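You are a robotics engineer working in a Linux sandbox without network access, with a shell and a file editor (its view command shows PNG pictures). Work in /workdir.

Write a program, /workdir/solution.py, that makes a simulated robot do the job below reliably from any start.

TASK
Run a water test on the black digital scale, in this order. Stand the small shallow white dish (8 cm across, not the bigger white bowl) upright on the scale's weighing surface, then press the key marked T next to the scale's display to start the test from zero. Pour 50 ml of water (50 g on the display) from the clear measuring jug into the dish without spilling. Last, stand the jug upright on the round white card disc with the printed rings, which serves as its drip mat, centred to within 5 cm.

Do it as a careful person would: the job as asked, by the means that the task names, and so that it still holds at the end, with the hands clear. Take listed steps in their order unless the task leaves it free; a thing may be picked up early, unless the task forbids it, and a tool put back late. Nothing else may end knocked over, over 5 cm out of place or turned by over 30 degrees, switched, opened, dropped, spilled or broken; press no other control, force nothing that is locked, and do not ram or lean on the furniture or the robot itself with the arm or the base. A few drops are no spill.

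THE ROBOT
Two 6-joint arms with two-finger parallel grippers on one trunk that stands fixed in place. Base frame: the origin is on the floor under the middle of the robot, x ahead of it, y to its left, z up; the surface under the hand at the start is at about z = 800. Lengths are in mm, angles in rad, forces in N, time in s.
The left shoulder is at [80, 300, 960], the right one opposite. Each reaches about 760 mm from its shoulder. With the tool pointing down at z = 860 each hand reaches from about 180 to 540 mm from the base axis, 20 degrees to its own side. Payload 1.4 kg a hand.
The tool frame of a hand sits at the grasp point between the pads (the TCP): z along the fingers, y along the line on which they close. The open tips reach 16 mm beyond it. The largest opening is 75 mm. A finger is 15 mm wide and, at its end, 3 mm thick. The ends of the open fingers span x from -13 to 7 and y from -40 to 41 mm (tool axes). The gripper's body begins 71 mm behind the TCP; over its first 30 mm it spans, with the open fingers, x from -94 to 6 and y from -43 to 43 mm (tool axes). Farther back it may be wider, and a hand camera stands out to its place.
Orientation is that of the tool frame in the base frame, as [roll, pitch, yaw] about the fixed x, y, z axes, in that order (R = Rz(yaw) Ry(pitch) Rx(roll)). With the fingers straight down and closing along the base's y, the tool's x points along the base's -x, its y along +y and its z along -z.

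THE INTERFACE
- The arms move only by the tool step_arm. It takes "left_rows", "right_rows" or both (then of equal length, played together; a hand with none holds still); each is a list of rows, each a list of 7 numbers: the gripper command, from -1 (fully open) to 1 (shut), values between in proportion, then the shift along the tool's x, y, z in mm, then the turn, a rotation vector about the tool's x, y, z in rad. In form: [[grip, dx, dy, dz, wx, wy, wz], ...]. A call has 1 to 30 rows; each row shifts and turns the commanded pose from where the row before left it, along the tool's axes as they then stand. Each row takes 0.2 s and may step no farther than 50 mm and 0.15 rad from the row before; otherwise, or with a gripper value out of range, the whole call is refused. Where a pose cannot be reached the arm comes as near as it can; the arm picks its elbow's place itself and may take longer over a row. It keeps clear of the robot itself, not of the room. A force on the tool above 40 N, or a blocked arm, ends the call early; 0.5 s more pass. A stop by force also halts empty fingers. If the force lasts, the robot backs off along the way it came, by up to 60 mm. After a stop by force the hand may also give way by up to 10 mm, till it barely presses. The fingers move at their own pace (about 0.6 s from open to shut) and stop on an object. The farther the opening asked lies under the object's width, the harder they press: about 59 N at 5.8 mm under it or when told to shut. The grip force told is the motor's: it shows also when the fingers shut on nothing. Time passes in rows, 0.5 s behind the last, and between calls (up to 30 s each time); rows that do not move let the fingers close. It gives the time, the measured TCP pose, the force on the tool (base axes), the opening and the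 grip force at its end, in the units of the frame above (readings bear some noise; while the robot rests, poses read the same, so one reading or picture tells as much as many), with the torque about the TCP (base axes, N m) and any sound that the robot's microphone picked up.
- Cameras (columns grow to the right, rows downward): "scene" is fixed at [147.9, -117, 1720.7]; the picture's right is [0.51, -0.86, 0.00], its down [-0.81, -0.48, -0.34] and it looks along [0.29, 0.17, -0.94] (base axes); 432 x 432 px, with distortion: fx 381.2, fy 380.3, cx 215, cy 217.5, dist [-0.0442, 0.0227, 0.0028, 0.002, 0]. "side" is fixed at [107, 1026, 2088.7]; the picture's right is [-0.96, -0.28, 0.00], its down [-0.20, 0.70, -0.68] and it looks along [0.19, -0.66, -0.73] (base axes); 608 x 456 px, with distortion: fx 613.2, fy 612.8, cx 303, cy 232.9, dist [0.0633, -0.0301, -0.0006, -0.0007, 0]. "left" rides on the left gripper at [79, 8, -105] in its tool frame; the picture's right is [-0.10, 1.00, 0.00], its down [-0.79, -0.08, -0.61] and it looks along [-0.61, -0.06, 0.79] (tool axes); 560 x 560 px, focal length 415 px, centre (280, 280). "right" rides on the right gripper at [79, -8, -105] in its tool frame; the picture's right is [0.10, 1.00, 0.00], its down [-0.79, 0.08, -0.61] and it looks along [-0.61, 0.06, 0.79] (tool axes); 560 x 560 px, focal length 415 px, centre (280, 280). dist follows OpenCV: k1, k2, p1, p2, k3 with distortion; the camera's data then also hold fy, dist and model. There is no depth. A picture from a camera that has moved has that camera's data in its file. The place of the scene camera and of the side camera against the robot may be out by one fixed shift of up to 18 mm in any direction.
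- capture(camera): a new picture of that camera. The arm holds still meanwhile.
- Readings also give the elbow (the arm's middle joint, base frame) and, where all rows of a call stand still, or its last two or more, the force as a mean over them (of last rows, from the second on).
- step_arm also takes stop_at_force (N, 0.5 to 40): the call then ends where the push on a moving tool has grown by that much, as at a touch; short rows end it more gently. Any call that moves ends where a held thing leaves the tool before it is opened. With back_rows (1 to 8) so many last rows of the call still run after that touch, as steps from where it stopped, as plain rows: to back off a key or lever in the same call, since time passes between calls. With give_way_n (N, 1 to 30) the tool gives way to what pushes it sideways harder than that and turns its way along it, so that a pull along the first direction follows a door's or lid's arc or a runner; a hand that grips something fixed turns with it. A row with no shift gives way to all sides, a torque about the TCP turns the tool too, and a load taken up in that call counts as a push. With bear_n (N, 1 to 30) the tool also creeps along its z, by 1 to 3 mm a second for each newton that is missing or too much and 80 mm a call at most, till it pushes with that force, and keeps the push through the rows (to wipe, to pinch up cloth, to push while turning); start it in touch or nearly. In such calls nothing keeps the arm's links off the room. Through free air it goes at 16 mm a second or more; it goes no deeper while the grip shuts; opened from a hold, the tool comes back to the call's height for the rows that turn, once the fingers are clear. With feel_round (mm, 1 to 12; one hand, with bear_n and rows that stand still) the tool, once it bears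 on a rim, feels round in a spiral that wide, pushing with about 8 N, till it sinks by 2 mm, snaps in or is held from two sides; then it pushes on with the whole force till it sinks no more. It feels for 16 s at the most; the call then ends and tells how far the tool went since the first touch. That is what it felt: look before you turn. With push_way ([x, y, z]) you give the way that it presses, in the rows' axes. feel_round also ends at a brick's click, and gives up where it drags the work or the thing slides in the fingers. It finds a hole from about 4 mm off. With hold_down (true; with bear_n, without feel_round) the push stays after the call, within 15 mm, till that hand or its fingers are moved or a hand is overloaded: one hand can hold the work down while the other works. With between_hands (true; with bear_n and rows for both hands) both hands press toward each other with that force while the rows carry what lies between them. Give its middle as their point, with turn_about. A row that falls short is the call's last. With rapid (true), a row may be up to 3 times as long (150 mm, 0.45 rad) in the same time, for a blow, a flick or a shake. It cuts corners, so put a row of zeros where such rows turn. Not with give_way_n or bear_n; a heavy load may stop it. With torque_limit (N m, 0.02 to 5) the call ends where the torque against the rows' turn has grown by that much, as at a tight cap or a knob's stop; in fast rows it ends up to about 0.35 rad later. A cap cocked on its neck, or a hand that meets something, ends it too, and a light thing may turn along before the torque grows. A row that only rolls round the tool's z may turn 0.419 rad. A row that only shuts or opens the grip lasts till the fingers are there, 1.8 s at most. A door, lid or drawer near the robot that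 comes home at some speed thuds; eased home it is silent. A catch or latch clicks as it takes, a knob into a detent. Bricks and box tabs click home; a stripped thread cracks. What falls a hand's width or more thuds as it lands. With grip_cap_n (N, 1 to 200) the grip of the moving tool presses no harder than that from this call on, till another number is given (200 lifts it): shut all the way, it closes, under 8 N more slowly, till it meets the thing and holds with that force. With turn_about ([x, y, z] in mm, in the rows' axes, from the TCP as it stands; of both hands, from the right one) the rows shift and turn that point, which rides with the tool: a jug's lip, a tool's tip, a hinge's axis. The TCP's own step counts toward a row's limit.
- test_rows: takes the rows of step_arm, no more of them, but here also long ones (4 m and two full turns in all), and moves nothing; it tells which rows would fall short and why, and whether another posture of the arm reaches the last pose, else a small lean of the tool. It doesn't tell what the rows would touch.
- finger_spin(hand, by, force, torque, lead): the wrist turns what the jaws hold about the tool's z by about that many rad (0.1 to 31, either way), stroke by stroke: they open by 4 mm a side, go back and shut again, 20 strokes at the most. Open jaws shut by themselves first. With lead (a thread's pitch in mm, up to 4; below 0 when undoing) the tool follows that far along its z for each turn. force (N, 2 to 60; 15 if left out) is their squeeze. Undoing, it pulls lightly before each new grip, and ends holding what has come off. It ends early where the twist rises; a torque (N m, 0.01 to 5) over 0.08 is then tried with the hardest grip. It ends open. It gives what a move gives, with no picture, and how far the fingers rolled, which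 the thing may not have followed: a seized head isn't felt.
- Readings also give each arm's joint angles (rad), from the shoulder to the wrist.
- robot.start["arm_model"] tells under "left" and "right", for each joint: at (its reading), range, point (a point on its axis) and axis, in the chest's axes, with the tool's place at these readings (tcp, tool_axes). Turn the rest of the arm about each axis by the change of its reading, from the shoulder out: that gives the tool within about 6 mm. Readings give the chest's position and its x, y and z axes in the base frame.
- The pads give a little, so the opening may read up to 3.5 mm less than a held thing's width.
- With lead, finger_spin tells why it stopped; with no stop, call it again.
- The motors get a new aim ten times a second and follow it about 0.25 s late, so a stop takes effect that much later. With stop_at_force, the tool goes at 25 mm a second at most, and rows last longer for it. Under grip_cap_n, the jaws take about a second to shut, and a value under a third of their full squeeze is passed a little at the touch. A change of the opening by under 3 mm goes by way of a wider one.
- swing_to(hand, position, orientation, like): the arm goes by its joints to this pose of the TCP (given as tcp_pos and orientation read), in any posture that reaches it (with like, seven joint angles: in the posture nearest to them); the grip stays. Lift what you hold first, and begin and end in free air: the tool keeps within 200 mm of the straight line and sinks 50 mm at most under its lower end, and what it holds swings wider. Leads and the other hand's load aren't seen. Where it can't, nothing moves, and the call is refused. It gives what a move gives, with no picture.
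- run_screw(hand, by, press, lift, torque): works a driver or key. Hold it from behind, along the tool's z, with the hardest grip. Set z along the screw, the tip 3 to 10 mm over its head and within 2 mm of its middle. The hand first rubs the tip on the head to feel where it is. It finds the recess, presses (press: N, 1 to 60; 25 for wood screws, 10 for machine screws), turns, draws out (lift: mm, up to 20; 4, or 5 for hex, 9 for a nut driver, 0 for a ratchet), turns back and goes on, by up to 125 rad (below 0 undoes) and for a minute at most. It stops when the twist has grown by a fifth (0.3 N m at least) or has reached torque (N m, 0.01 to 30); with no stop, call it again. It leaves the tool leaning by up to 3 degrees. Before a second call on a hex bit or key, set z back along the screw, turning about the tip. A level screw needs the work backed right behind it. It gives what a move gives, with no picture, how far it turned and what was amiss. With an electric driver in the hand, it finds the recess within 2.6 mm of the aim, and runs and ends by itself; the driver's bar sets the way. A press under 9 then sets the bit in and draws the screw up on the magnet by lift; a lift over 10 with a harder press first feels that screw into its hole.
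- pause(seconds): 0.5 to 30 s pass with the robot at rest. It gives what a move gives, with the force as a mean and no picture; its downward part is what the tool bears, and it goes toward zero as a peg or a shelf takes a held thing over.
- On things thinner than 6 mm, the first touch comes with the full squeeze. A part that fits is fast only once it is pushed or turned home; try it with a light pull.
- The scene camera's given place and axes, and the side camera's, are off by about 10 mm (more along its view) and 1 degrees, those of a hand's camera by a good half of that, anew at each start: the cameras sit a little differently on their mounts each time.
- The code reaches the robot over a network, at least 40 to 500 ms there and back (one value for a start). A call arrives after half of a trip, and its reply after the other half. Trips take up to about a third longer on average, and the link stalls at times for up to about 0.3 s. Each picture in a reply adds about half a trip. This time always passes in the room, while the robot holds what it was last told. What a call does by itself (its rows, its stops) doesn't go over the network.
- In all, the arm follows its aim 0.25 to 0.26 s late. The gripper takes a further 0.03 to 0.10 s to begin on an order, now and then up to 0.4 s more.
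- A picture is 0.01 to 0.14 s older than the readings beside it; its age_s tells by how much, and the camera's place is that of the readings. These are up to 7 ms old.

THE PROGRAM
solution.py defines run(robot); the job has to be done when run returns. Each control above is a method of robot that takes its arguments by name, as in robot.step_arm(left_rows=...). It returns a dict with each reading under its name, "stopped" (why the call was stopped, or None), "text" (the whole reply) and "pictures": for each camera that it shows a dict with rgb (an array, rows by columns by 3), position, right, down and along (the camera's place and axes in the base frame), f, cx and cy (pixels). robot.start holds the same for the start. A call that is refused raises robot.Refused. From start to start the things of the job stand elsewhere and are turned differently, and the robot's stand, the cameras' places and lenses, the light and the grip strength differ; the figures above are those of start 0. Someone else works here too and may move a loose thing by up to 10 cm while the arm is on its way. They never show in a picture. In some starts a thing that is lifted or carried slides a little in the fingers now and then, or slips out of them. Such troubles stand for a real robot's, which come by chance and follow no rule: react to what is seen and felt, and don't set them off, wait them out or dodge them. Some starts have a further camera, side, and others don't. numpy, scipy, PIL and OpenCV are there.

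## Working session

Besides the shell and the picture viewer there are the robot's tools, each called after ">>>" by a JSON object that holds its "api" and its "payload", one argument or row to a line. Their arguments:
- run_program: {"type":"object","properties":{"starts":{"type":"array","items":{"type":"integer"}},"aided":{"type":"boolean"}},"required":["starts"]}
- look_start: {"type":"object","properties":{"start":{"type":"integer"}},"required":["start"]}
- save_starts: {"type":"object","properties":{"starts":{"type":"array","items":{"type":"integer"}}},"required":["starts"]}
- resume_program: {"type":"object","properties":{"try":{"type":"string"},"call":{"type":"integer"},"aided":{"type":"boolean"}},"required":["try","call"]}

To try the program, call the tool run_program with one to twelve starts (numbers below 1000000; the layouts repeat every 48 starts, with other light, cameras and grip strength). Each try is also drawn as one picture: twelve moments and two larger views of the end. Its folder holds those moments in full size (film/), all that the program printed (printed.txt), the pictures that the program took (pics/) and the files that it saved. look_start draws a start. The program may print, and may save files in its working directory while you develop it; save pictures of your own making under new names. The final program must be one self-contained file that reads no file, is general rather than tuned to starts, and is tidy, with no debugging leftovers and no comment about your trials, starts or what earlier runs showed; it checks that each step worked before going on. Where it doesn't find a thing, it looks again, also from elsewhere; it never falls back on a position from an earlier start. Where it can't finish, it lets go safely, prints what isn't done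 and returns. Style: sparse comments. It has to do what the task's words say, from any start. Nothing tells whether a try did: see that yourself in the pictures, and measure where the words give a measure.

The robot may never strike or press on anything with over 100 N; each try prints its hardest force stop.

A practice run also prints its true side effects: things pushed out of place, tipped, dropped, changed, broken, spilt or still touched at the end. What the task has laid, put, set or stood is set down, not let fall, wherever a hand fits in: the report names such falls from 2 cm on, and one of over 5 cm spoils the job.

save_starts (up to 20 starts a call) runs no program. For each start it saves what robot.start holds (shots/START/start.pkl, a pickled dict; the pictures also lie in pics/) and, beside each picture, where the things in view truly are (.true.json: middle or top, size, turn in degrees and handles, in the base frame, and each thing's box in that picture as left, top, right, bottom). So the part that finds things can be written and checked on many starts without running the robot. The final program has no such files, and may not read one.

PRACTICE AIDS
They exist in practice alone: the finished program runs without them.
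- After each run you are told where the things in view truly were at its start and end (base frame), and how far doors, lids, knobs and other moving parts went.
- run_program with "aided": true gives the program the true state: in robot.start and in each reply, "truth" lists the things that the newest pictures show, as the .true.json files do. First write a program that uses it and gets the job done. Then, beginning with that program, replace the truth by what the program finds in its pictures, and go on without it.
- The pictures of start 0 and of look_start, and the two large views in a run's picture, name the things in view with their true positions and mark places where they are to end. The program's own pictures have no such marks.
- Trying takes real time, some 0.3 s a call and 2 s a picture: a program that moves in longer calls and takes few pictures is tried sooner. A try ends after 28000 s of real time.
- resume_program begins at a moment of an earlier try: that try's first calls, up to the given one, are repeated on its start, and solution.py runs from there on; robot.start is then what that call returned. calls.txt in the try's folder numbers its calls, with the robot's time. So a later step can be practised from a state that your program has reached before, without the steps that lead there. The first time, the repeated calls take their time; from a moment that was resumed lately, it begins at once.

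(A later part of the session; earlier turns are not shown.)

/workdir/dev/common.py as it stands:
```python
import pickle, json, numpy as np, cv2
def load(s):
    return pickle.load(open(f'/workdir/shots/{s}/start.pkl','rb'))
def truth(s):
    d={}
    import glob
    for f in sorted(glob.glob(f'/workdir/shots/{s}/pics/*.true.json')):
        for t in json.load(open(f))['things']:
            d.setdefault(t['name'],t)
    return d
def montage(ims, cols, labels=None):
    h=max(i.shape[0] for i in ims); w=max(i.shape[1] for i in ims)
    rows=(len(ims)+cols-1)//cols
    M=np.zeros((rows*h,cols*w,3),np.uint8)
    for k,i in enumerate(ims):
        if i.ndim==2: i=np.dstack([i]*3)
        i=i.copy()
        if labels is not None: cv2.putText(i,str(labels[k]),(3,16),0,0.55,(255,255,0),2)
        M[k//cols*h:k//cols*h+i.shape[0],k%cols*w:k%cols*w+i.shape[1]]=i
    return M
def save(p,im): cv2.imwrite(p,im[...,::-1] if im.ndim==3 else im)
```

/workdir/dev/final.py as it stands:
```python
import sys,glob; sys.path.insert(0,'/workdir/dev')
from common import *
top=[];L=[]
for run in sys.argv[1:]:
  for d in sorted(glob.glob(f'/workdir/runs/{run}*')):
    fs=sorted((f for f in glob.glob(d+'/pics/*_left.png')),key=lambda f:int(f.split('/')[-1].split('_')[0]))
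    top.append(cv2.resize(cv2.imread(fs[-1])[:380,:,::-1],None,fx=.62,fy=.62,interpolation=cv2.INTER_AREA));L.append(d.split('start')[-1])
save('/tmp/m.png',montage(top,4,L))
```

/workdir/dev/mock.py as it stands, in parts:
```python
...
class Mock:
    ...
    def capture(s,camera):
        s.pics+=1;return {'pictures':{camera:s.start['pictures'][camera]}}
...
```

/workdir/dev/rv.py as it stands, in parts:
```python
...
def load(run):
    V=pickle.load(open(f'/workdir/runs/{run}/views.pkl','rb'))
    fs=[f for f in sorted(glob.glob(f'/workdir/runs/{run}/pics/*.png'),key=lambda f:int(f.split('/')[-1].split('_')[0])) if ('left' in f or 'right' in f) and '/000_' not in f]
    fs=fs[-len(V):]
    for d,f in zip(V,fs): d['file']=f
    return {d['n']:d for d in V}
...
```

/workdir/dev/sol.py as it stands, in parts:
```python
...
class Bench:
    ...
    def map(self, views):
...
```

>>> {"api": "run_program", "payload": {
  "starts": [8828,8877,8926,8975]
}}

```text
start 8828: the program ran to its end; ended at 326 s after 227 calls; force stops 0; side effects: none; picture: runs/081_start8828/film.png
truly, at the start (base frame, mm): dip dish middle [471.0, 298.0, 815.0], turned -53.0 degrees; kitchen scale pan top [658.0, 40.0, 818.0], turned -90.0 degrees; kitchen scale tare button middle [554.0, -15.0, 819.0], slid to -0.0 (shut 0.0, open 2.0); measuring jug middle [519.0, -203.0, 872.0], turned -173.0 degrees; braiding disc middle [664.0, -262.0, 801.0], turned -124.0 degrees; spray bottle middle [405.0, 525.0, 935.0], turned -180.0 degrees; spray bottle trigger middle [442.0, 525.0, 1025.0], turned to -0.0 degrees (shut 0.0, open 20.0); sponge middle [515.0, 525.0, 816.0]; silver bangle middle [645.0, 430.0, 804.0], turned -90.0 degrees; steel bench block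 middle [645.0, -570.0, 810.0], turned -85.0 degrees; chasing hammer middle [373.0, -797.0, 812.0], turned 88.0 degrees
truly, at the end (base frame, mm): dip dish middle [654.0, 40.0, 833.0], turned -90.0 degrees; kitchen scale pan top [658.0, 40.0, 818.0], turned -90.0 degrees; kitchen scale tare button middle [554.0, -15.0, 819.0], slid to -0.0 (shut 0.0, open 2.0); measuring jug middle [662.0, -268.0, 874.0], turned -115.0 degrees; braiding disc middle [664.0, -262.0, 801.0], turned -124.0 degrees; spray bottle trigger middle [442.0, 525.0, 1025.0], turned to -0.0 degrees (shut 0.0, open 20.0); spray bottle middle [405.0, 525.0, 935.0], turned -180.0 degrees
truly, parts that move: kitchen scale tare button slides from 0 (shut) to 2 (open) mm: -0 at the start, -0 to 0.9 on the way, -0 at the end; spray bottle trigger turns from 0 (shut) to 20 (open) degrees: -0 at the start, -0 to -0 on the way, -0 at the end; tweezer leg turns from 0 (shut) to 8 (open) degrees: -0 at the start, -0 to -0 on the way, -0 at the end; amber bracelet first link turns from 0 (shut) to 100 (open) degrees: -0 at the start, -0 to -0 on the way, -0 at the end; amber bracelet second link turns from 0 (shut) to 100 (open) degrees: -0 at the start, -0 to -0 on the way, -0 at the end; head pin bag zip turns from 0 (shut) to 80 (open) degrees: -0 at the start, -0 to -0 on the way, -0 at the end; eye pin bag zip turns from 0 (shut) to 80 (open) degrees: -0 at the start, -0 to -0 on the way, -0 at the end; dark bracelet last link turns from 0 (shut) to 100 (open) degrees: -0 at the start, -0 to -0 on the way, -0 at the end
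the display shows 49 g
done

start 8877: the program ran to its end; ended at 380 s after 250 calls; force stops 0; side effects: none; picture: runs/081_start8877/film.png
truly, at the start (base frame, mm): dip dish middle [423.0, 290.0, 815.0], turned -4.0 degrees; kitchen scale pan top [608.0, 140.0, 818.0], turned -90.0 degrees; kitchen scale tare button middle [504.0, 85.0, 819.0], slid to -0.0 (shut 0.0, open 2.0); measuring jug middle [347.0, -139.0, 872.0], turned -157.0 degrees; braiding disc middle [561.0, -131.0, 801.0], turned 106.0 degrees; gift box lid middle [595.0, 355.0, 824.0], turned -86.0 degrees; gift box middle [595.0, 355.0, 815.0], turned -86.0 degrees; kitchen scale middle [590.0, 140.0, 809.0], turned -90.0 degrees; steel bench block middle [595.0, -470.0, 810.0], turned -85.0 degrees; copper wire reel middle [690.0, 385.0, 810.0], turned -90.0 degrees; silver bangle middle [595.0, 530.0, 804.0], turned -90.0 degrees; resin pendant middle [663.0, 473.0, 803.0], turned -30.0 degrees; spray bottle middle [355.0, 625.0, 935.0], turned -180.0 degrees; copper blank middle [665.0, -475.0, 801.0], turned -90.0 degrees; sponge middle [465.0, 625.0, 816.0]; rubber stamp middle [590.0, -580.0, 839.0], turned -10.0 degrees
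truly, at the end (base frame, mm): dip dish middle [602.0, 133.0, 833.0], turned -28.0 degrees; kitchen scale pan top [608.0, 140.0, 818.0], turned -90.0 degrees; kitchen scale tare button middle [504.0, 85.0, 819.0], slid to -0.0 (shut 0.0, open 2.0); measuring jug middle [560.0, -141.0, 874.0], turned -100.0 degrees; braiding disc middle [561.0, -131.0, 801.0], turned 106.0 degrees; spray bottle trigger middle [392.0, 625.0, 1025.0], turned to -0.0 degrees (shut 0.0, open 20.0); spray bottle middle [355.0, 625.0, 935.0], turned -180.0 degrees
truly, parts that move: kitchen scale tare button slides from 0 (shut) to 2 (open) mm: -0 at the start, -0 to 1 on the way, -0 at the end; spray bottle trigger turns from 0 (shut) to 20 (open) degrees: -0 at the start, -0 to -0 on the way, -0 at the end; tweezer leg turns from 0 (shut) to 8 (open) degrees: -0 at the start, -0 to -0 on the way, -0 at the end; eye pin bag zip turns from 0 (shut) to 80 (open) degrees: -0 at the start, -0 to -0 on the way, -0 at the end; amber bracelet first link turns from 0 (shut) to 100 (open) degrees: -0 at the start, -0 to -0 on the way, -0 at the end; amber bracelet second link turns from 0 (shut) to 100 (open) degrees: -0 at the start, -0 to -0 on the way, -0 at the end; dark bracelet last link turns from 0 (shut) to 100 (open) degrees: -0 at the start, -0 to -0 on the way, -0 at the end; head pin bag zip turns from 0 (shut) to 80 (open) degrees: -0 at the start, -0 to -0 on the way, -0 at the end
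the dish is not where it was
the jug is not where it was
the display shows 50 g
done

start 8926: the program ran to its end; ended at 388 s after 238 calls; force stops 0; side effects: none; picture: runs/081_start8926/film.png
truly, at the start (base frame, mm): dip dish middle [451.0, 176.0, 815.0], turned -108.0 degrees; kitchen scale pan top [658.0, -60.0, 818.0], turned -90.0 degrees; kitchen scale tare button middle [554.0, -115.0, 819.0], slid to -0.0 (shut 0.0, open 2.0); measuring jug middle [400.0, -222.0, 872.0], turned 24.0 degrees; braiding disc middle [681.0, -254.0, 801.0], turned -128.0 degrees; spray bottle middle [405.0, 425.0, 935.0], turned -180.0 degrees; sponge middle [515.0, 425.0, 816.0]; spray bottle trigger middle [442.0, 425.0, 1025.0], turned to -0.0 degrees (shut 0.0, open 20.0); silver bangle middle [645.0, 330.0, 804.0], turned -90.0 degrees; kitchen scale middle [640.0, -60.0, 809.0], turned -90.0 degrees; gift box lid middle [645.0, 155.0, 824.0], turned -86.0 degrees; gift box middle [645.0, 155.0, 815.0], turned -86.0 degrees; crimp bead packet middle [795.0, -246.0, 802.0], turned -90.0 degrees; resin pendant middle [713.0, 273.0, 803.0], turned -30.0 degrees; eye pin bag middle [818.0, -308.0, 801.0], turned -90.0 degrees; silver ring middle [715.0, 330.0, 803.0], turned -90.0 degrees
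truly, at the end (base frame, mm): dip dish middle [652.0, -56.0, 833.0], turned -137.0 degrees; kitchen scale pan top [658.0, -60.0, 818.0], turned -90.0 degrees; kitchen scale tare button middle [554.0, -115.0, 819.0], slid to -0.0 (shut 0.0, open 2.0); measuring jug middle [674.0, -262.0, 874.0], turned -114.0 degrees; braiding disc middle [681.0, -254.0, 801.0], turned -128.0 degrees; spray bottle trigger middle [442.0, 425.0, 1025.0], turned to -0.0 degrees (shut 0.0, open 20.0); spray bottle middle [405.0, 425.0, 935.0], turned -180.0 degrees; sponge middle [515.0, 425.0, 816.0]
truly, parts that move: kitchen scale tare button slides from 0 (shut) to 2 (open) mm: -0 at the start, -0 to 0.5 on the way, -0 at the end; spray bottle trigger turns from 0 (shut) to 20 (open) degrees: -0 at the start, -0 to -0 on the way, -0 at the end; eye pin bag zip turns from 0 (shut) to 80 (open) degrees: -0 at the start, -0 to -0 on the way, -0 at the end; dark bracelet last link turns from 0 (shut) to 100 (open) degrees: -0 at the start, -0 to -0 on the way, -0 at the end; tweezer leg turns from 0 (shut) to 8 (open) degrees: -0 at the start, -0 to -0 on the way, -0 at the end; amber bracelet first link turns from 0 (shut) to 100 (open) degrees: -0 at the start, -0 to -0 on the way, -0 at the end; amber bracelet second link turns from 0 (shut) to 100 (open) degrees: -0 at the start, -0 to -0 on the way, -0 at the end; head pin bag zip turns from 0 (shut) to 80 (open) degrees: -0 at the start, -0 to -0 on the way, -0 at the end
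the display shows 50 g
done

start 8975: the program ran to its end; ended at 334 s after 240 calls; force stops 0; side effects: none; picture: runs/081_start8975/film.png
truly, at the start (base frame, mm): dip dish middle [539.0, 182.0, 815.0], turned 133.0 degrees; kitchen scale pan top [708.0, -10.0, 818.0], turned -90.0 degrees; kitchen scale tare button middle [604.0, -65.0, 819.0], slid to -0.0 (shut 0.0, open 2.0); measuring jug middle [425.0, -244.0, 872.0], turned -158.0 degrees; braiding disc middle [725.0, -261.0, 801.0], turned 34.0 degrees; spray bottle middle [455.0, 475.0, 935.0], turned -180.0 degrees; spray bottle trigger middle [492.0, 475.0, 1025.0], turned to -0.0 degrees (shut 0.0, open 20.0); sponge middle [565.0, 475.0, 816.0]; gift box lid middle [695.0, 205.0, 824.0], turned -86.0 degrees; silver bangle middle [695.0, 380.0, 804.0], turned -90.0 degrees; gift box middle [695.0, 205.0, 815.0], turned -86.0 degrees; resin pendant middle [763.0, 323.0, 803.0], turned -30.0 degrees; steel bench block middle [695.0, -620.0, 810.0], turned -85.0 degrees; silver ring middle [765.0, 380.0, 803.0], turned -90.0 degrees; chasing hammer middle [423.0, -847.0, 812.0], turned 88.0 degrees; copper wire reel middle [790.0, 235.0, 810.0], turned -90.0 degrees
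truly, at the end (base frame, mm): dip dish middle [699.0, -10.0, 833.0], turned 112.0 degrees; kitchen scale pan top [708.0, -10.0, 818.0], turned -90.0 degrees; kitchen scale tare button middle [604.0, -65.0, 819.0], slid to -0.0 (shut 0.0, open 2.0); measuring jug middle [718.0, -267.0, 874.0], turned -115.0 degrees; braiding disc middle [725.0, -261.0, 801.0], turned 34.0 degrees; spray bottle trigger middle [492.0, 475.0, 1025.0], turned to -0.0 degrees (shut 0.0, open 20.0); spray bottle middle [455.0, 475.0, 935.0], turned -180.0 degrees
truly, parts that move: kitchen scale tare button slides from 0 (shut) to 2 (open) mm: -0 at the start, -0 to 0.8 on the way, -0 at the end; spray bottle trigger turns from 0 (shut) to 20 (open) degrees: -0 at the start, -0 to -0 on the way, -0 at the end; tweezer leg turns from 0 (shut) to 8 (open) degrees: -0 at the start, -0 to -0 on the way, -0 at the end; head pin bag zip turns from 0 (shut) to 80 (open) degrees: -0 at the start, -0 to -0 on the way, -0 at the end; amber bracelet first link turns from 0 (shut) to 100 (open) degrees: -0 at the start, -0 to -0 on the way, -0 at the end; amber bracelet second link turns from 0 (shut) to 100 (open) degrees: -0 at the start, -0 to -0 on the way, -0 at the end; eye pin bag zip turns from 0 (shut) to 80 (open) degrees: -0 at the start, -0 to -0 on the way, -0 at the end; dark bracelet last link turns from 0 (shut) to 100 (open) degrees: -0 at the start, -0 to -0 on the way, -0 at the end
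the display shows 49 g
done
```

```bash
cd /workdir && python3 dev/final.py 079 080 081; cp /tmp/m.png /tmp/m1.png; grep -n -i "stop\|left the\|force" runs/079_start8533/calls.txt runs/079_start8435/calls.txt runs/080_start8730/calls.txt | head; head -5 runs/079_start8533/calls.txt; ls runs/079_start8533/film
```

```text
1 2.5 s step_arm
2 6.5 s step_arm
3 8.9 s step_arm
4 12.9 s step_arm
5 15.6 s step_arm
00_0s.png
01_19s.png
02_42s.png
03_63s.png
04_115s.png
05_142s.png
06_180s.png
07_217s.png
08_255s.png
09_304s.png
10_357s.png
11_411s.png
```

View /tmp/m1.png

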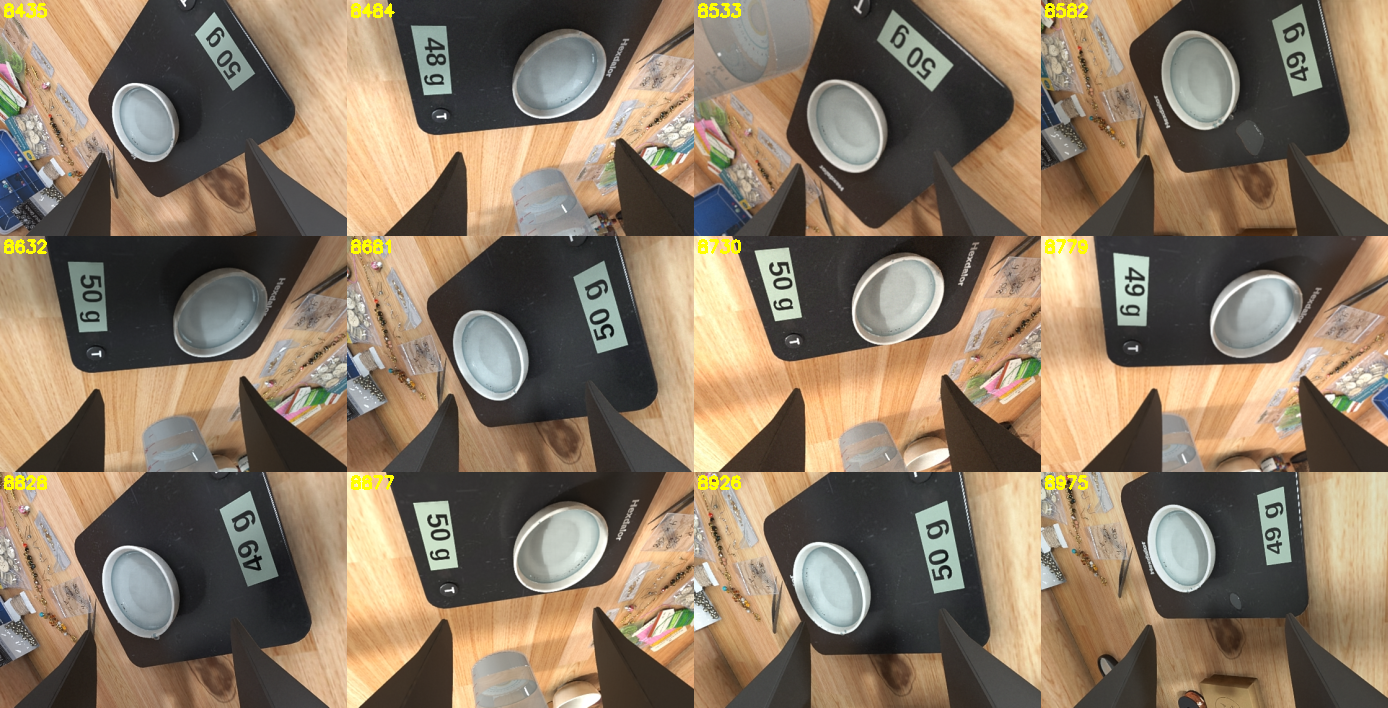

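View /workdir/runs/079_start8533/film.png

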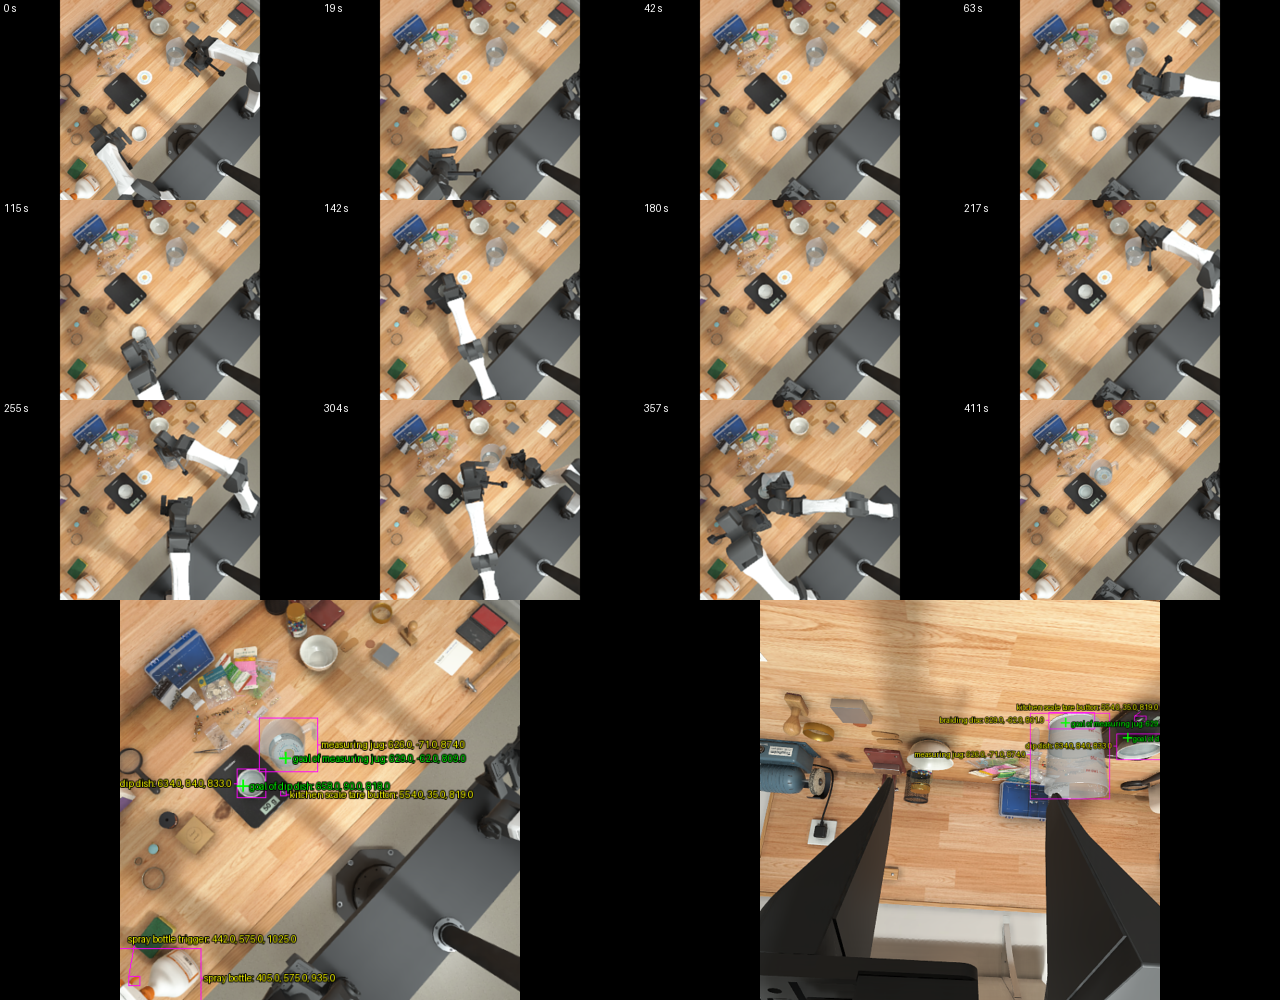

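```bash
cd /workdir && python3 - <<'E'
import glob,json,numpy as np
d='runs/079_start8533'
fs=sorted(glob.glob(d+'/pics/*.png'),key=lambda f:int(f.split('/')[-1].split('_')[0]))
calls=[l.split() for l in open(d+'/calls.txt')]
caps=[c for c in calls if c[3].startswith('capture')]
fs=fs[len(fs)-len(caps):];k=0;t=0;out=[]
for c in calls[:215]:
    if c[3].startswith('capture'):
        j=json.load(open(fs[k][:-4]+'.json'));out.append(f"[{c[0]}:{fs[k].split('/')[-1][:5]} {np.round(j.get('position',[0,0,0])).astype(int).tolist()}]".replace(', ',','));k+=1
    else: out.append(f"{float(c[1])-t:.1f}")
    t=float(c[1])
print(' '.join(out))
E
grep -n "def tare" -A3 dev/sol.py | head -3; grep -n "def grasp" -A36 dev/sol.py; grep -n "def set_down" -A40 dev/sol.py;  grep -n "def release" -A22 dev/sol.py
```

```text
2.5 4.0 2.4 4.0 2.7 1.1 [7:009_l [202,299,1144]] 2.4 1.1 [10:013_l [245,216,1162]] 2.4 1.1 [13:016_l [262,255,1114]] 2.2 1.0 [16:020_l [369,302,1101]] 1.4 1.1 [19:023_l [317,234,1105]] 4.0 1.1 [22:027_l [398,226,1150]] 1.6 1.0 [25:030_l [308,263,1151]] 3.6 2.7 1.1 [29:035_r [202,-297,1147]] 2.4 1.1 [32:039_r [245,-215,1165]] 2.4 1.1 [35:042_r [263,-253,1117]] 2.2 1.0 [38:046_r [368,-300,1105]] 1.4 1.1 [41:049_r [318,-234,1111]] 4.0 1.1 [44:053_r [400,-225,1153]] 1.6 1.1 [47:056_r [309,-261,1153]] 3.6 [49:059_s [334,94,1776]] 23.1 1.1 [52:063_l [196,267,1091]] 4.1 [54:065_l [331,297,1051]] 1.4 [56:068_l [339,292,1019]] 1.4 [58:070_l [349,292,985]] 1.4 [60:072_l [354,290,958]] 1.5 0.9 0.9 0.9 1.1 3.6 7.3 0.9 0.8 1.1 [71:085_l [601,173,974]] 3.9 1.9 2.9 1.0 2.1 1.1 [78:093_l [514,263,1127]] 1.8 1.0 [81:097_l [539,215,1033]] 2.1 1.9 0.9 0.9 0.9 1.1 0.8 1.5 1.4 1.1 [92:109_l [515,193,1024]] [93:110_l [515,193,1024]] [94:111_l [515,193,1024]] [95:112_l [515,193,1024]] 5.4 3.6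 1.1 [99:117_r [364,-249,1178]] 2.4 1.1 [102:120_r [487,-92,1127]] 3.0 5.4 1.0 [106:125_l [413,-8,1106]] [107:126_l [413,-8,1106]] 1.4 [109:128_l [413,-8,1106]] 1.4 [111:130_l [413,-8,1106]] 1.4 [113:133_l [413,-8,1106]] 1.5 [115:135_l [413,-8,1106]] 1.0 1.0 0.9 0.8 2.6 5.3 7.0 3.8 1.9 2.8 5.2 1.1 [128:150_r [379,-320,1150]] 2.4 1.1 [131:154_r [400,-135,1151]] 3.4 3.1 1.1 [135:158_l [282,61,1040]] [136:159_l [282,61,1040]] 1.5 [138:161_l [282,61,1040]] 1.4 [140:163_l [282,61,1040]] 1.5 [142:166_l [282,61,1040]] 1.5 [144:168_l [282,61,1040]] 1.0 1.2 0.9 0.9 2.3 3.1 6.9 1.8 2.3 2.7 4.3 1.1 [157:182_r [402,-196,1130]] 2.6 1.0 [160:186_r [343,-378,1157]] 3.8 5.3 1.1 [164:190_l [398,-112,1122]] [165:191_l [398,-112,1122]] 1.9 [167:193_l [398,-112,1122]] 1.8 [169:196_l [398,-112,1122]] 1.2 [171:198_l [398,-112,1122]] 1.2 [173:200_l [398,-113,1122]] 1.0 0.9 2.3 5.3 4.2 1.1 [180:208_l [515,321,1223]] 7.0 [182:210_l [516,321,1223]] 2.0 0.9 [185:213_l [516,321,1223]] [186:214_l [516,321,1223]] 1.5 0.8 [189:217_l [516,320,1223]] 1.1 [191:219_l [516,320,1223]] 1.0 [193:221_l [516,320,1223]] 0.9 [195:224_l [516,320,1223]] 1.0 [197:226_l [516,320,1223]] 1.0 [199:228_l [516,320,1223]] 1.1 [201:230_l [516,320,1223]] 1.0 [203:232_l [516,320,1223]] 1.0 [205:234_l [516,320,1223]] 0.9 [207:236_l [516,320,1223]] 1.1 [209:238_l [516,320,1223]] 1.1 [211:240_l [516,320,1223]] 1.0 [213:242_l [516,320,1223]] 1.0 [215:244_l [516,320,1223]]
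1363:    def tare(self):
1364-        arm = self.left
1365-        self.watch(arm)
1093:    def grasp(self, arm, thing, grip, watcher):
1094-        """Closes in by stages, and backs out if the watcher's camera misses the thing at any of them."""
1095-        far, near, _ = self.approach(grip)
1096-        arm.opening = thing.opening
1097-        self.travel(arm, thing.pose @ far)
1098-        if watcher is not arm:
1099-            arm.planned = [thing.pose @ near, thing.pose @ grip]
1100-            self.inspect(watcher, thing, 1)
1101-            arm.planned = []
1102-        way_back, seen = [], thing.pose
1103-        try:
1104-            for stage in (far, between(far, near, 0.5), near, between(near, grip, 0.5), grip):
1105-                if way_back:
1106-                    arm.line(thing.pose @ stage, pace=12)
1107-                way_back.insert(0, arm.aim)
1108-                if watcher is not arm:
1109-                    seen = self.confirm(watcher, thing, seen, 16 if stage is far else 12)
1110-                elif stage is not grip:
1111-                    thing.pose = self.confirm(arm, thing, thing.pose, 16)
1112-        except Failure:
1113-            arm.line(*way_back, pace=15)
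1114-            raise
1115-        arm.settle()
1116-        arm.held, arm.grip, arm.taken_from, arm.lifted = thing, grip, thing.pose, False
1117-        arm.weight_at = apply(inv(grip), thing.weight_at)
1118-        arm.set_opening(0, 7, grip_cap_n=thing.squeeze)
1119-        self.check_grip(arm)
1120-        if watcher is not arm:
1121-            self.park(watcher)
1122-
1123-    def check_grip(self, arm):
1124-        if not 1.5 < arm.gap < 20:
1125-            raise Failure(f"the {arm.held.name} is not in the hand")
1126-
1127-    def measure_grip(self, arm, view):
1128-        """Finds how the held thing truly hangs in the hand."""
1129-        thing = arm.held
1176:    def set_down(self, arm, spot):
1177-        self.carry(arm, shift(z=-2) @ spot, land=True)
1178-        self.release(arm)
1179-
1180-    def release(self, arm):
1181-        """Opens the hand, going along with a thing that settles from a lean; lifts it off a rim and backs away."""
1182-        thing, frame = arm.held, arm.aim @ inv(arm.grip)
1183-        far, near, grip = self.approach(arm.grip)
1184-        thing.pose = self.resting(thing, *origin(frame)[:2], facing(frame))
1185-        settling = origin(thing.pose @ grip) - origin(arm.aim)
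1186-        frame = shift(*settling * (0 < settling[Z] < 15)) @ frame
1187-        arm.held, arm.weight, arm.opening = None, 0.0, thing.opening
1188-        arm.follow([between(arm.aim, frame @ grip, share) for share in (0, 0.3, 0.7, 1, 1)], grip_cap_n=200)
1189-        clear = shift(z=20 * (grip[Z, Z] < -0.5)) @ frame @ between(grip, near, 0.25)
1190-        arm.follow([*straight([arm.aim, clear, frame @ near], 10), *straight([frame @ near, frame @ far], 25)])
1191-
1192-
1193-# ---------------------------------------------------------------- the job
1194-
1195-TARGET = 50  # g
1196-HANDLE_GRIPS = {hand: shift(Jug.HANDLE, 3 * side, 84) @ pointing(-90 * side, 14) for hand, side in SIDE.items()}
1197-TILTS = np.array([0, 15, 30, 42, 52, 62])
1198-GRAMS_A_DEGREE = 20
1199-STEPS = {"prepare": "finding the things", "place_dish": "standing the dish on the scale", "tare": "pressing T",
1200-         "pour": "pouring 50 g", "stand_jug": "standing the jug on its mat", "review": "the final check"}
1201-
1202-
1203-def draining_time(head, grams):
1204-    """Seconds till so many grams have run out. `head` grams stand above the lip, which acts as a weir."""
1205-    return 63 * (max(head - grams, 0.01) ** -0.5 - max(head, 1) ** -0.5) if grams > 0 else 0.0
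1206-
1207-
1208-def likely_head(guess, readings, period):
1209-    """Corrects a guess of the head by the flow, the more so the longer the readings span."""
1210-    if len(readings) < 2:
1211-        return guess
1212-    times = period * np.arange(len(readings))
1213-    rate, spread = max(np.polyfit(times, readings, 1)[0], 0), len(times) * np.var(times)
1214-    measured = 10 * rate ** (2 / 3) - (readings[-1] - readings[0]) / 2
1215-    return guess + (measured - guess) * spread / (spread + 0.1)
1216-
1180:    def release(self, arm):
1181-        """Opens the hand, going along with a thing that settles from a lean; lifts it off a rim and backs away."""
1182-        thing, frame = arm.held, arm.aim @ inv(arm.grip)
1183-        far, near, grip = self.approach(arm.grip)
1184-        thing.pose = self.resting(thing, *origin(frame)[:2], facing(frame))
1185-        settling = origin(thing.pose @ grip) - origin(arm.aim)
1186-        frame = shift(*settling * (0 < settling[Z] < 15)) @ frame
1187-        arm.held, arm.weight, arm.opening = None, 0.0, thing.opening
1188-        arm.follow([between(arm.aim, frame @ grip, share) for share in (0, 0.3, 0.7, 1, 1)], grip_cap_n=200)
1189-        clear = shift(z=20 * (grip[Z, Z] < -0.5)) @ frame @ between(grip, near, 0.25)
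1190-        arm.follow([*straight([arm.aim, clear, frame @ near], 10), *straight([frame @ near, frame @ far], 25)])
1191-
1192-
1193-# ---------------------------------------------------------------- the job
1194-
1195-TARGET = 50  # g
1196-HANDLE_GRIPS = {hand: shift(Jug.HANDLE, 3 * side, 84) @ pointing(-90 * side, 14) for hand, side in SIDE.items()}
1197-TILTS = np.array([0, 15, 30, 42, 52, 62])
1198-GRAMS_A_DEGREE = 20
1199-STEPS = {"prepare": "finding the things", "place_dish": "standing the dish on the scale", "tare": "pressing T",
1200-         "pour": "pouring 50 g", "stand_jug": "standing the jug on its mat", "review": "the final check"}
1201-
1202-
```

```bash
cd /workdir && cat > dev/tl.py <<'E'
import glob,json,sys,numpy as np
d=glob.glob('/workdir/runs/*'+sys.argv[1])[-1];a,b=map(int,sys.argv[2:4])
fs=sorted(glob.glob(d+'/pics/*.png'),key=lambda f:int(f.split('/')[-1].split('_')[0]))
calls=[l.split() for l in open(d+'/calls.txt')]
caps=[c for c in calls if c[3].startswith('capture')]
fs=fs[len(fs)-len(caps):];k=0;t=0;out=[];last=None
for c in calls:
    if c[3].startswith('capture'):
        j=json.load(open(fs[k][:-4]+'.json'));p=np.round(j.get('position',[0,0,0])).astype(int)
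        s=f"[{c[0]}@{float(c[1]):.0f}:{fs[k].split('/')[-1][:5]}"+('' if last is not None and np.abs(p-last).max()<3 else str(tuple(p.tolist())).replace(', ',','))+']';k+=1;last=p
    else: s=f"{float(c[1])-t:.1f}"
    if a<=int(c[0])<=b: out.append(s)
    t=float(c[1])
print(' '.join(out))
E
python3 dev/tl.py 8533 225 300; grep -n "def travel" -A34 dev/sol.py | head -90; cat runs/079_start8533/pics/125_left.json | head -c 600
```

```text
[225@354:254_l] [226@355:255_l] [227@355:256_l] [228@355:257_l] [229@356:258_l] [230@356:259_l] [231@356:260_l] [232@357:261_l] [233@357:262_l] [234@357:264_l] [235@358:265_l] 1.5 2.3 [238@362:268_l] [239@362:269_l] [240@362:270_l] 1.8 4.1 6.0 2.7 3.3 3.2 1.1 [248@385:279_r(445,-66,1133)] 5.8 1.1 [251@392:282_r(503,-298,1160)] 4.9 5.8 1.1 [255@404:287_l(483,149,1014)] [256@404:288_l] [257@405:289_l] [258@405:290_l] 5.8
955:    def travel(self, arm, goal):
956-        arm.follow(self.route(arm, goal)[0])
957-
958:    def travel_to_best(self, arm, goals, rating, what):
959-        """Goes to the goal that rates best once the way there is counted in."""
960-        routes = {}
961-        while (choice := best(rating, what)) not in routes:
962-            routes[choice], lack = self.route(arm, goals[choice])
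963-            rating[choice] -= lack / 5
964-        arm.follow(routes[choice])
965-
966-    def park(self, arm):
967-        arm.opening = FULL_GAP
968-        if np.abs(arm.solve(arm.aim) - PARK).max() > 3:
969-            self.travel(arm, forward(arm.shoulder, PARK))
970-
971-    def resting(self, thing, x, y, yaw):
972-        """How a thing rests at a place: on the bench, on the scale, or leaning on the scale's edge."""
973-        place = shift(x, y, TABLE)
974-        if thing not in (self.dish, self.jug):
975-            return place @ turn(Z, yaw)
976-        local = apply(inv(self.scale.pose), origin(place))[..., :2]
977-        out = local - np.clip(local, -Scale.HALF, Scale.HALF)
978-        gap, away = norm(out, axis=-1), turn(Z, facing(self.scale.pose) + heading(out))
979-        lean = np.degrees(np.arctan2(Scale.height, gap + thing.foot)) * (gap > 0) * (gap < thing.foot - 6)
980-        leaning = away @ shift(thing.foot) @ turn(Y, lean) @ shift(-thing.foot) @ inv(away)
981-        return place @ shift(z=Scale.height * (gap == 0)) @ leaning @ turn(Z, yaw)
982-
983-    def survey(self, calibrate=False):
984-        """Looks the whole bench over with all cameras; returns the things that it has missed."""
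985-        views, arms = [], [arm for arm in self.arms.values() if not arm.held]
986-        for arm in arms if not calibrate else ():
987-            self.park(arm)
988-        for arm in arms:
989-            side = SIDE[arm.hand]
990-            for x, y, z, azimuth, down, roll in SURVEY:
991-                pose = shift(x, y * side, z) @ pointing(azimuth * side, down, roll * side)
992-                if self.apart(arm, arm.skeleton(pose)) > ARMS_APART:
{"position": [413.4, -7.5, 1106.0], "right": [-0.2473, 0.4839, -0.8394], "down": [0.6183, 0.7459, 0.2478], "along": [0.746, -0.4578, -0.4837], "f": 415.2, "cx": 280.0, "cy": 280.0, "age_s": 0.04}
```

```bash
cd /workdir && for s in 8533 8582 8337 8287; do python3 dev/tl.py $s 52 100; echo; done; grep -n "def carry" -A16 dev/sol.py
```

```text
[52@117:063_l(196,267,1091)] 4.1 [54@121:065_l(331,297,1051)] 1.4 [56@122:068_l(339,292,1019)] 1.4 [58@124:070_l(349,292,985)] 1.4 [60@126:072_l(354,290,958)] 1.5 0.9 0.9 0.9 1.1 3.6 7.3 0.9 0.8 1.1 [71@145:085_l(601,173,974)] 3.9 1.9 2.9 1.0 2.1 1.1 [78@158:093_l(514,263,1127)] 1.8 1.0 [81@161:097_l(539,215,1033)] 2.1 1.9 0.9 0.9 0.9 1.1 0.8 1.5 1.4 1.1 [92@174:109_l(515,193,1024)] [93@174:110_l] [94@174:111_l] [95@175:112_l] 5.4 3.6 1.1 [99@185:117_r(364,-249,1178)] 2.4

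[52@118:063_l(309,368,1104)] 3.1 [54@121:065_l(443,382,1045)] 1.3 [56@122:067_l(452,382,1013)] 1.3 [58@124:070_l(460,382,980)] 1.4 [60@125:072_l(467,384,952)] 1.3 0.9 0.8 0.8 3.3 6.5 0.8 1.0 [69@141:083_l(638,185,963)] 3.0 1.8 2.6 3.2 1.0 [75@152:090_l(580,322,1103)] 2.4 1.0 [78@156:093_l(508,196,1010)] 2.7 1.6 0.8 0.9 0.8 0.8 0.9 0.8 0.8 0.8 1.8 2.1 1.0 [92@172:109_l(481,166,1014)] [93@172:110_l] [94@173:111_l] [95@173:112_l] 5.0 3.2 1.1 [99@182:117_r(255,-186,1169)] 4.6

[52@110:063_l(273,360,1096)] 3.1 [54@113:065_l(394,412,1051)] 1.4 [56@114:068_l(403,414,1019)] 1.4 [58@116:070_l(411,414,984)] 1.5 [60@118:072_l(418,416,957)] 1.4 3.3 6.2 1.0 1.0 [66@131:080_l(557,221,970)] 2.9 2.3 2.7 1.8 1.0 [72@142:087_l(513,309,1071)] 1.7 1.1 [75@145:090_l(538,279,1014)] 2.6 1.7 0.8 0.9 0.9 0.9 1.8 1.7 1.2 [85@157:102_l(443,202,1014)] [86@158:103_l] [87@158:104_l] [88@158:105_l] 5.7 3.4 1.0 [92@169:110_r(250,-234,1141)] 3.4 1.1 [95@174:113_r(158,-58,1183)] 5.0 4.2 1.1 [99@184:118_l(433,211,1183)] [100@184:119_l]

[52@106:063_l(305,415,1103)] 2.5 [54@108:065_l(416,414,1047)] 1.4 [56@110:067_l(424,415,1012)] 1.3 [58@111:070_l(432,419,979)] 1.4 [60@113:072_l(438,418,952)] 1.4 3.3 6.9 0.9 0.8 0.9 1.0 [68@128:082_l(638,192,959)] 3.9 1.9 2.7 1.5 1.0 [74@139:090_l(488,189,1133)] 1.8 1.0 [77@142:093_l(481,170,1019)] 2.3 1.6 0.9 0.9 0.8 0.9 0.8 0.9 0.8 0.9 1.6 3.2 1.0 [91@159:109_l(480,169,1010)] [92@160:110_l] [93@160:111_l] [94@160:112_l] 5.2 3.0 1.1 [98@169:117_r(277,-205,1183)] 2.6 1.1

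1160:    def carry(self, arm, goal, land=False):
1161-        """Takes up the held thing's weight and brings it to a pose; in one call, if it sags much on the way."""
1162-        thing, start = arm.held, arm.aim @ inv(arm.grip)
1163-        first, last, bow = self.lowest_way(arm, [self.waypoint(thing, pose) for pose in (start, goal)])
1164-        loading = np.linspace(arm.weight, thing.weight, 5 if arm.weight < thing.weight else 1)[1:]
1165-        unloading = np.linspace(thing.weight, 0, 5 if land else 1)[1:]
1166-        legs = (start, first, 0, 7), (first, last, bow, 13), (last, goal, 0, 7)
1167-        for haste in np.arange(1, 2.8, 0.1):
1168-            way = np.concatenate([bowed(*leg, pace * haste, 2.8 * haste) for *leg, pace in legs]) @ arm.grip
1169-            if len(loading) + len(way) + len(unloading) <= ROWS or arm.sag(way, thing, arm.grip).max() < SAFE_SAG:
1170-                break
1171-        arm.lifted = True
1172-        arm.follow([arm.aim] * len(loading) + list(way) + [way[-1]] * len(unloading),
1173-                   np.r_[loading, [thing.weight] * len(way), unloading])
1174-        self.check_grip(arm)
1175-
1176-    def set_down(self, arm, spot):
```

```bash
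cd /workdir && sed -n 72,78p runs/079_start8533/calls.txt; cat > solution.py <<'E'
def run(robot):
    print(robot.start["text"][:1500])
    for c in ("scene", "side", "left"):
        try:
            robot.capture(camera=c)
        except Exception as e:
            print(e)
E
```

```text
72 148.8 s step_arm
73 150.7 s step_arm
74 153.6 s step_arm
75 154.6 s step_arm
76 156.7 s step_arm
77 157.8 s step_arm
78 158.0 s capture
```

>>> {"api": "resume_program", "payload": {
  "try": "079_start8533",
  "call": 74
}}

```text
start 8533: the program ran to its end; ended at 154 s after 3 calls; force stops 0; side effects: none; picture: runs/082_start8533/film.png
truly, at the start (base frame, mm): dip dish middle [405.0, 198.0, 815.0], turned 74.0 degrees; kitchen scale pan top [658.0, 90.0, 818.0], turned -90.0 degrees; kitchen scale tare button middle [554.0, 35.0, 819.0], slid to -0.0 (shut 0.0, open 2.0); measuring jug middle [574.0, -266.0, 872.0], turned 118.0 degrees; braiding disc middle [629.0, -62.0, 801.0], turned -11.0 degrees; gift box lid middle [645.0, 305.0, 824.0], turned -86.0 degrees; gift box middle [645.0, 305.0, 815.0], turned -86.0 degrees; spray bottle middle [405.0, 575.0, 935.0], turned -180.0 degrees; sponge middle [515.0, 575.0, 816.0]; spray bottle trigger middle [442.0, 575.0, 1025.0], turned to -0.0 degrees (shut 0.0, open 20.0); silver bangle middle [645.0, 480.0, 804.0], turned -90.0 degrees; kitchen scale middle [640.0, 90.0, 809.0], turned -90.0 degrees; steel bench block middle [645.0, -520.0, 810.0], turned -85.0 degrees; resin pendant middle [713.0, 423.0, 803.0], turned -30.0 degrees; copper wire reel middle [740.0, 335.0, 810.0], turned -90.0 degrees; silver ring middle [715.0, 480.0, 803.0], turned -90.0 degrees
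truly, at the end (base frame, mm): dip dish middle [634.0, 84.0, 833.0], turned 54.0 degrees; kitchen scale pan top [658.0, 90.0, 818.0], turned -90.0 degrees; kitchen scale tare button middle [554.0, 35.0, 819.0], slid to -0.0 (shut 0.0, open 2.0); measuring jug middle [574.0, -266.0, 872.0], turned 118.0 degrees; braiding disc middle [629.0, -62.0, 801.0], turned -11.0 degrees; kitchen scale middle [640.0, 90.0, 809.0], turned -90.0 degrees; gift box lid middle [645.0, 305.0, 824.0], turned -86.0 degrees; gift box middle [645.0, 305.0, 815.0], turned -86.0 degrees; tweezers middle [812.0, 107.0, 803.0], turned -90.0 degrees; tweezer leg middle [823.0, 109.0, 803.0], turned to -0.0 degrees (shut 0.0, open 8.0); head pin bag middle [831.0, 55.0, 803.0], turned -90.0 degrees; crimp tube packet middle [803.0, -18.0, 804.0], turned -90.0 degrees; copper wire reel middle [740.0, 335.0, 810.0], turned -90.0 degrees; head pin bag zip middle [864.0, 51.0, 803.0], turned to -0.0 degrees (shut 0.0, open 80.0); amber bracelet first link middle [880.0, 110.0, 801.0], turned to -0.0 degrees (shut 0.0, open 100.0); crimp bead packet middle [795.0, -96.0, 802.0], turned -90.0 degrees
truly, parts that move: kitchen scale tare button slides from 0 (shut) to 2 (open) mm: -0 at the start, -0 to -0 on the way, -0 at the end; spray bottle trigger turns from 0 (shut) to 20 (open) degrees: -0 at the start, -0 to -0 on the way, -0 at the end; tweezer leg turns from 0 (shut) to 8 (open) degrees: -0 at the start, -0 to -0 on the way, -0 at the end; head pin bag zip turns from 0 (shut) to 80 (open) degrees: -0 at the start, -0 to -0 on the way, -0 at the end; amber bracelet first link turns from 0 (shut) to 100 (open) degrees: -0 at the start, -0 to -0 on the way, -0 at the end
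clock: 153.6
left_tcp_pos: [609.5, 103.6, 949.4]
left_orientation: [2.779, -0.045, 0.967]
left_force: [-14.3, 5.2, -10.9]
left_ft_torque: [-0.57, -1.27, 0.02]
left_finger_gap: 30.5
left_grasp_force: 0.1
left_joint angles: [0.41, 1.051, 0.0, 0.433, 1.292, 1.543, -1.768]
left_elbow: [289.0, 201.0, 1090.9]
right_tcp_pos: [201.0, -300.3, 1093.9]
right_orientation: [3.133, 0.674, 3.133]
right_force: [0.6, 0.2, -0.4]
right_ft_torque: [-0.03, -0.04, 0.02]
right_finger_gap: 75.1
right_grasp_force: 0.0
right_joint angles: [-0.016, -0.787, 0.0, 1.897, 1.36, 1.559, -0.005]
right_elbow: [-107.0, -297.1, 1145.8]
left joints allow a turn about the tool's z of: [0.175, 0.0]
chest position: [0.0, 0.0, 959.9]
chest axes: [[1.0, 0.0, 0.0], [0.0, 1.0, 0.0], [0.0, 0.0, 1.0]]
```

>>> {"api": "resume_program", "payload": {
  "try": "079_start8533",
  "call": 75
}}

```text
start 8533: the program ran to its end; ended at 155 s after 3 calls; force stops 1, the hardest at 40 N; side effects: none; picture: runs/083_start8533/film.png
truly, at the start (base frame, mm): dip dish middle [405.0, 198.0, 815.0], turned 74.0 degrees; kitchen scale pan top [658.0, 90.0, 818.0], turned -90.0 degrees; kitchen scale tare button middle [554.0, 35.0, 819.0], slid to -0.0 (shut 0.0, open 2.0); measuring jug middle [574.0, -266.0, 872.0], turned 118.0 degrees; braiding disc middle [629.0, -62.0, 801.0], turned -11.0 degrees; gift box lid middle [645.0, 305.0, 824.0], turned -86.0 degrees; gift box middle [645.0, 305.0, 815.0], turned -86.0 degrees; spray bottle middle [405.0, 575.0, 935.0], turned -180.0 degrees; sponge middle [515.0, 575.0, 816.0]; spray bottle trigger middle [442.0, 575.0, 1025.0], turned to -0.0 degrees (shut 0.0, open 20.0); silver bangle middle [645.0, 480.0, 804.0], turned -90.0 degrees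; kitchen scale middle [640.0, 90.0, 809.0], turned -90.0 degrees; steel bench block middle [645.0, -520.0, 810.0], turned -85.0 degrees; resin pendant middle [713.0, 423.0, 803.0], turned -30.0 degrees; copper wire reel middle [740.0, 335.0, 810.0], turned -90.0 degrees; silver ring middle [715.0, 480.0, 803.0], turned -90.0 degrees
truly, at the end (base frame, mm): dip dish middle [634.0, 84.0, 833.0], turned 54.0 degrees; kitchen scale pan top [658.0, 90.0, 818.0], turned -90.0 degrees; kitchen scale tare button middle [554.0, 35.0, 819.0], slid to -0.0 (shut 0.0, open 2.0); measuring jug middle [574.0, -266.0, 872.0], turned 118.0 degrees; braiding disc middle [629.0, -62.0, 801.0], turned -11.0 degrees; kitchen scale middle [640.0, 90.0, 809.0], turned -90.0 degrees; gift box lid middle [645.0, 305.0, 824.0], turned -86.0 degrees; gift box middle [645.0, 305.0, 815.0], turned -86.0 degrees; tweezers middle [812.0, 107.0, 803.0], turned -90.0 degrees; tweezer leg middle [823.0, 109.0, 803.0], turned to -0.0 degrees (shut 0.0, open 8.0); head pin bag middle [831.0, 55.0, 803.0], turned -90.0 degrees; crimp tube packet middle [803.0, -18.0, 804.0], turned -90.0 degrees; copper wire reel middle [740.0, 335.0, 810.0], turned -90.0 degrees; head pin bag zip middle [864.0, 51.0, 803.0], turned to -0.0 degrees (shut 0.0, open 80.0); amber bracelet first link middle [880.0, 110.0, 801.0], turned to -0.0 degrees (shut 0.0, open 100.0); crimp bead packet middle [795.0, -96.0, 802.0], turned -90.0 degrees
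truly, parts that move: kitchen scale tare button slides from 0 (shut) to 2 (open) mm: -0 at the start, -0 to -0 on the way, -0 at the end; spray bottle trigger turns from 0 (shut) to 20 (open) degrees: -0 at the start, -0 to -0 on the way, -0 at the end; tweezer leg turns from 0 (shut) to 8 (open) degrees: -0 at the start, -0 to -0 on the way, -0 at the end; head pin bag zip turns from 0 (shut) to 80 (open) degrees: -0 at the start, -0 to -0 on the way, -0 at the end; amber bracelet first link turns from 0 (shut) to 100 (open) degrees: -0 at the start, -0 to -0 on the way, -0 at the end
clock: 154.6
left_tcp_pos: [612.5, 101.9, 937.1]
left_orientation: [2.785, -0.044, 0.971]
left_force: [7.5, -3.6, 1.1]
left_ft_torque: [-0.05, -0.11, 0.01]
left_finger_gap: 30.8
left_grasp_force: 0.1
left_joint angles: [0.41, 1.073, 0.0, 0.44, 1.271, 1.545, -1.763]
left_elbow: [291.0, 199.0, 1085.9]
right_tcp_pos: [201.1, -300.4, 1093.9]
right_orientation: [3.135, 0.674, 3.135]
right_force: [0.4, 0.2, -0.5]
right_ft_torque: [0.0, 0.0, 0.01]
right_finger_gap: 75.1
right_grasp_force: 0.0
right_joint angles: [-0.016, -0.787, 0.0, 1.897, 1.36, 1.559, -0.007]
right_elbow: [-107.0, -297.1, 1145.8]
left joints allow a turn about the tool's z of: [0.175, 0.0]
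chest position: [0.0, 0.0, 959.9]
chest axes: [[1.0, 0.0, 0.0], [0.0, 1.0, 0.0], [0.0, 0.0, 1.0]]
stops so far: 1, the hardest at 40 N
stopped in row 2 (left hand): the force on the tool passed its limit at 40 N (the readings are from after the stop); the commanded pose is now the measured one
```

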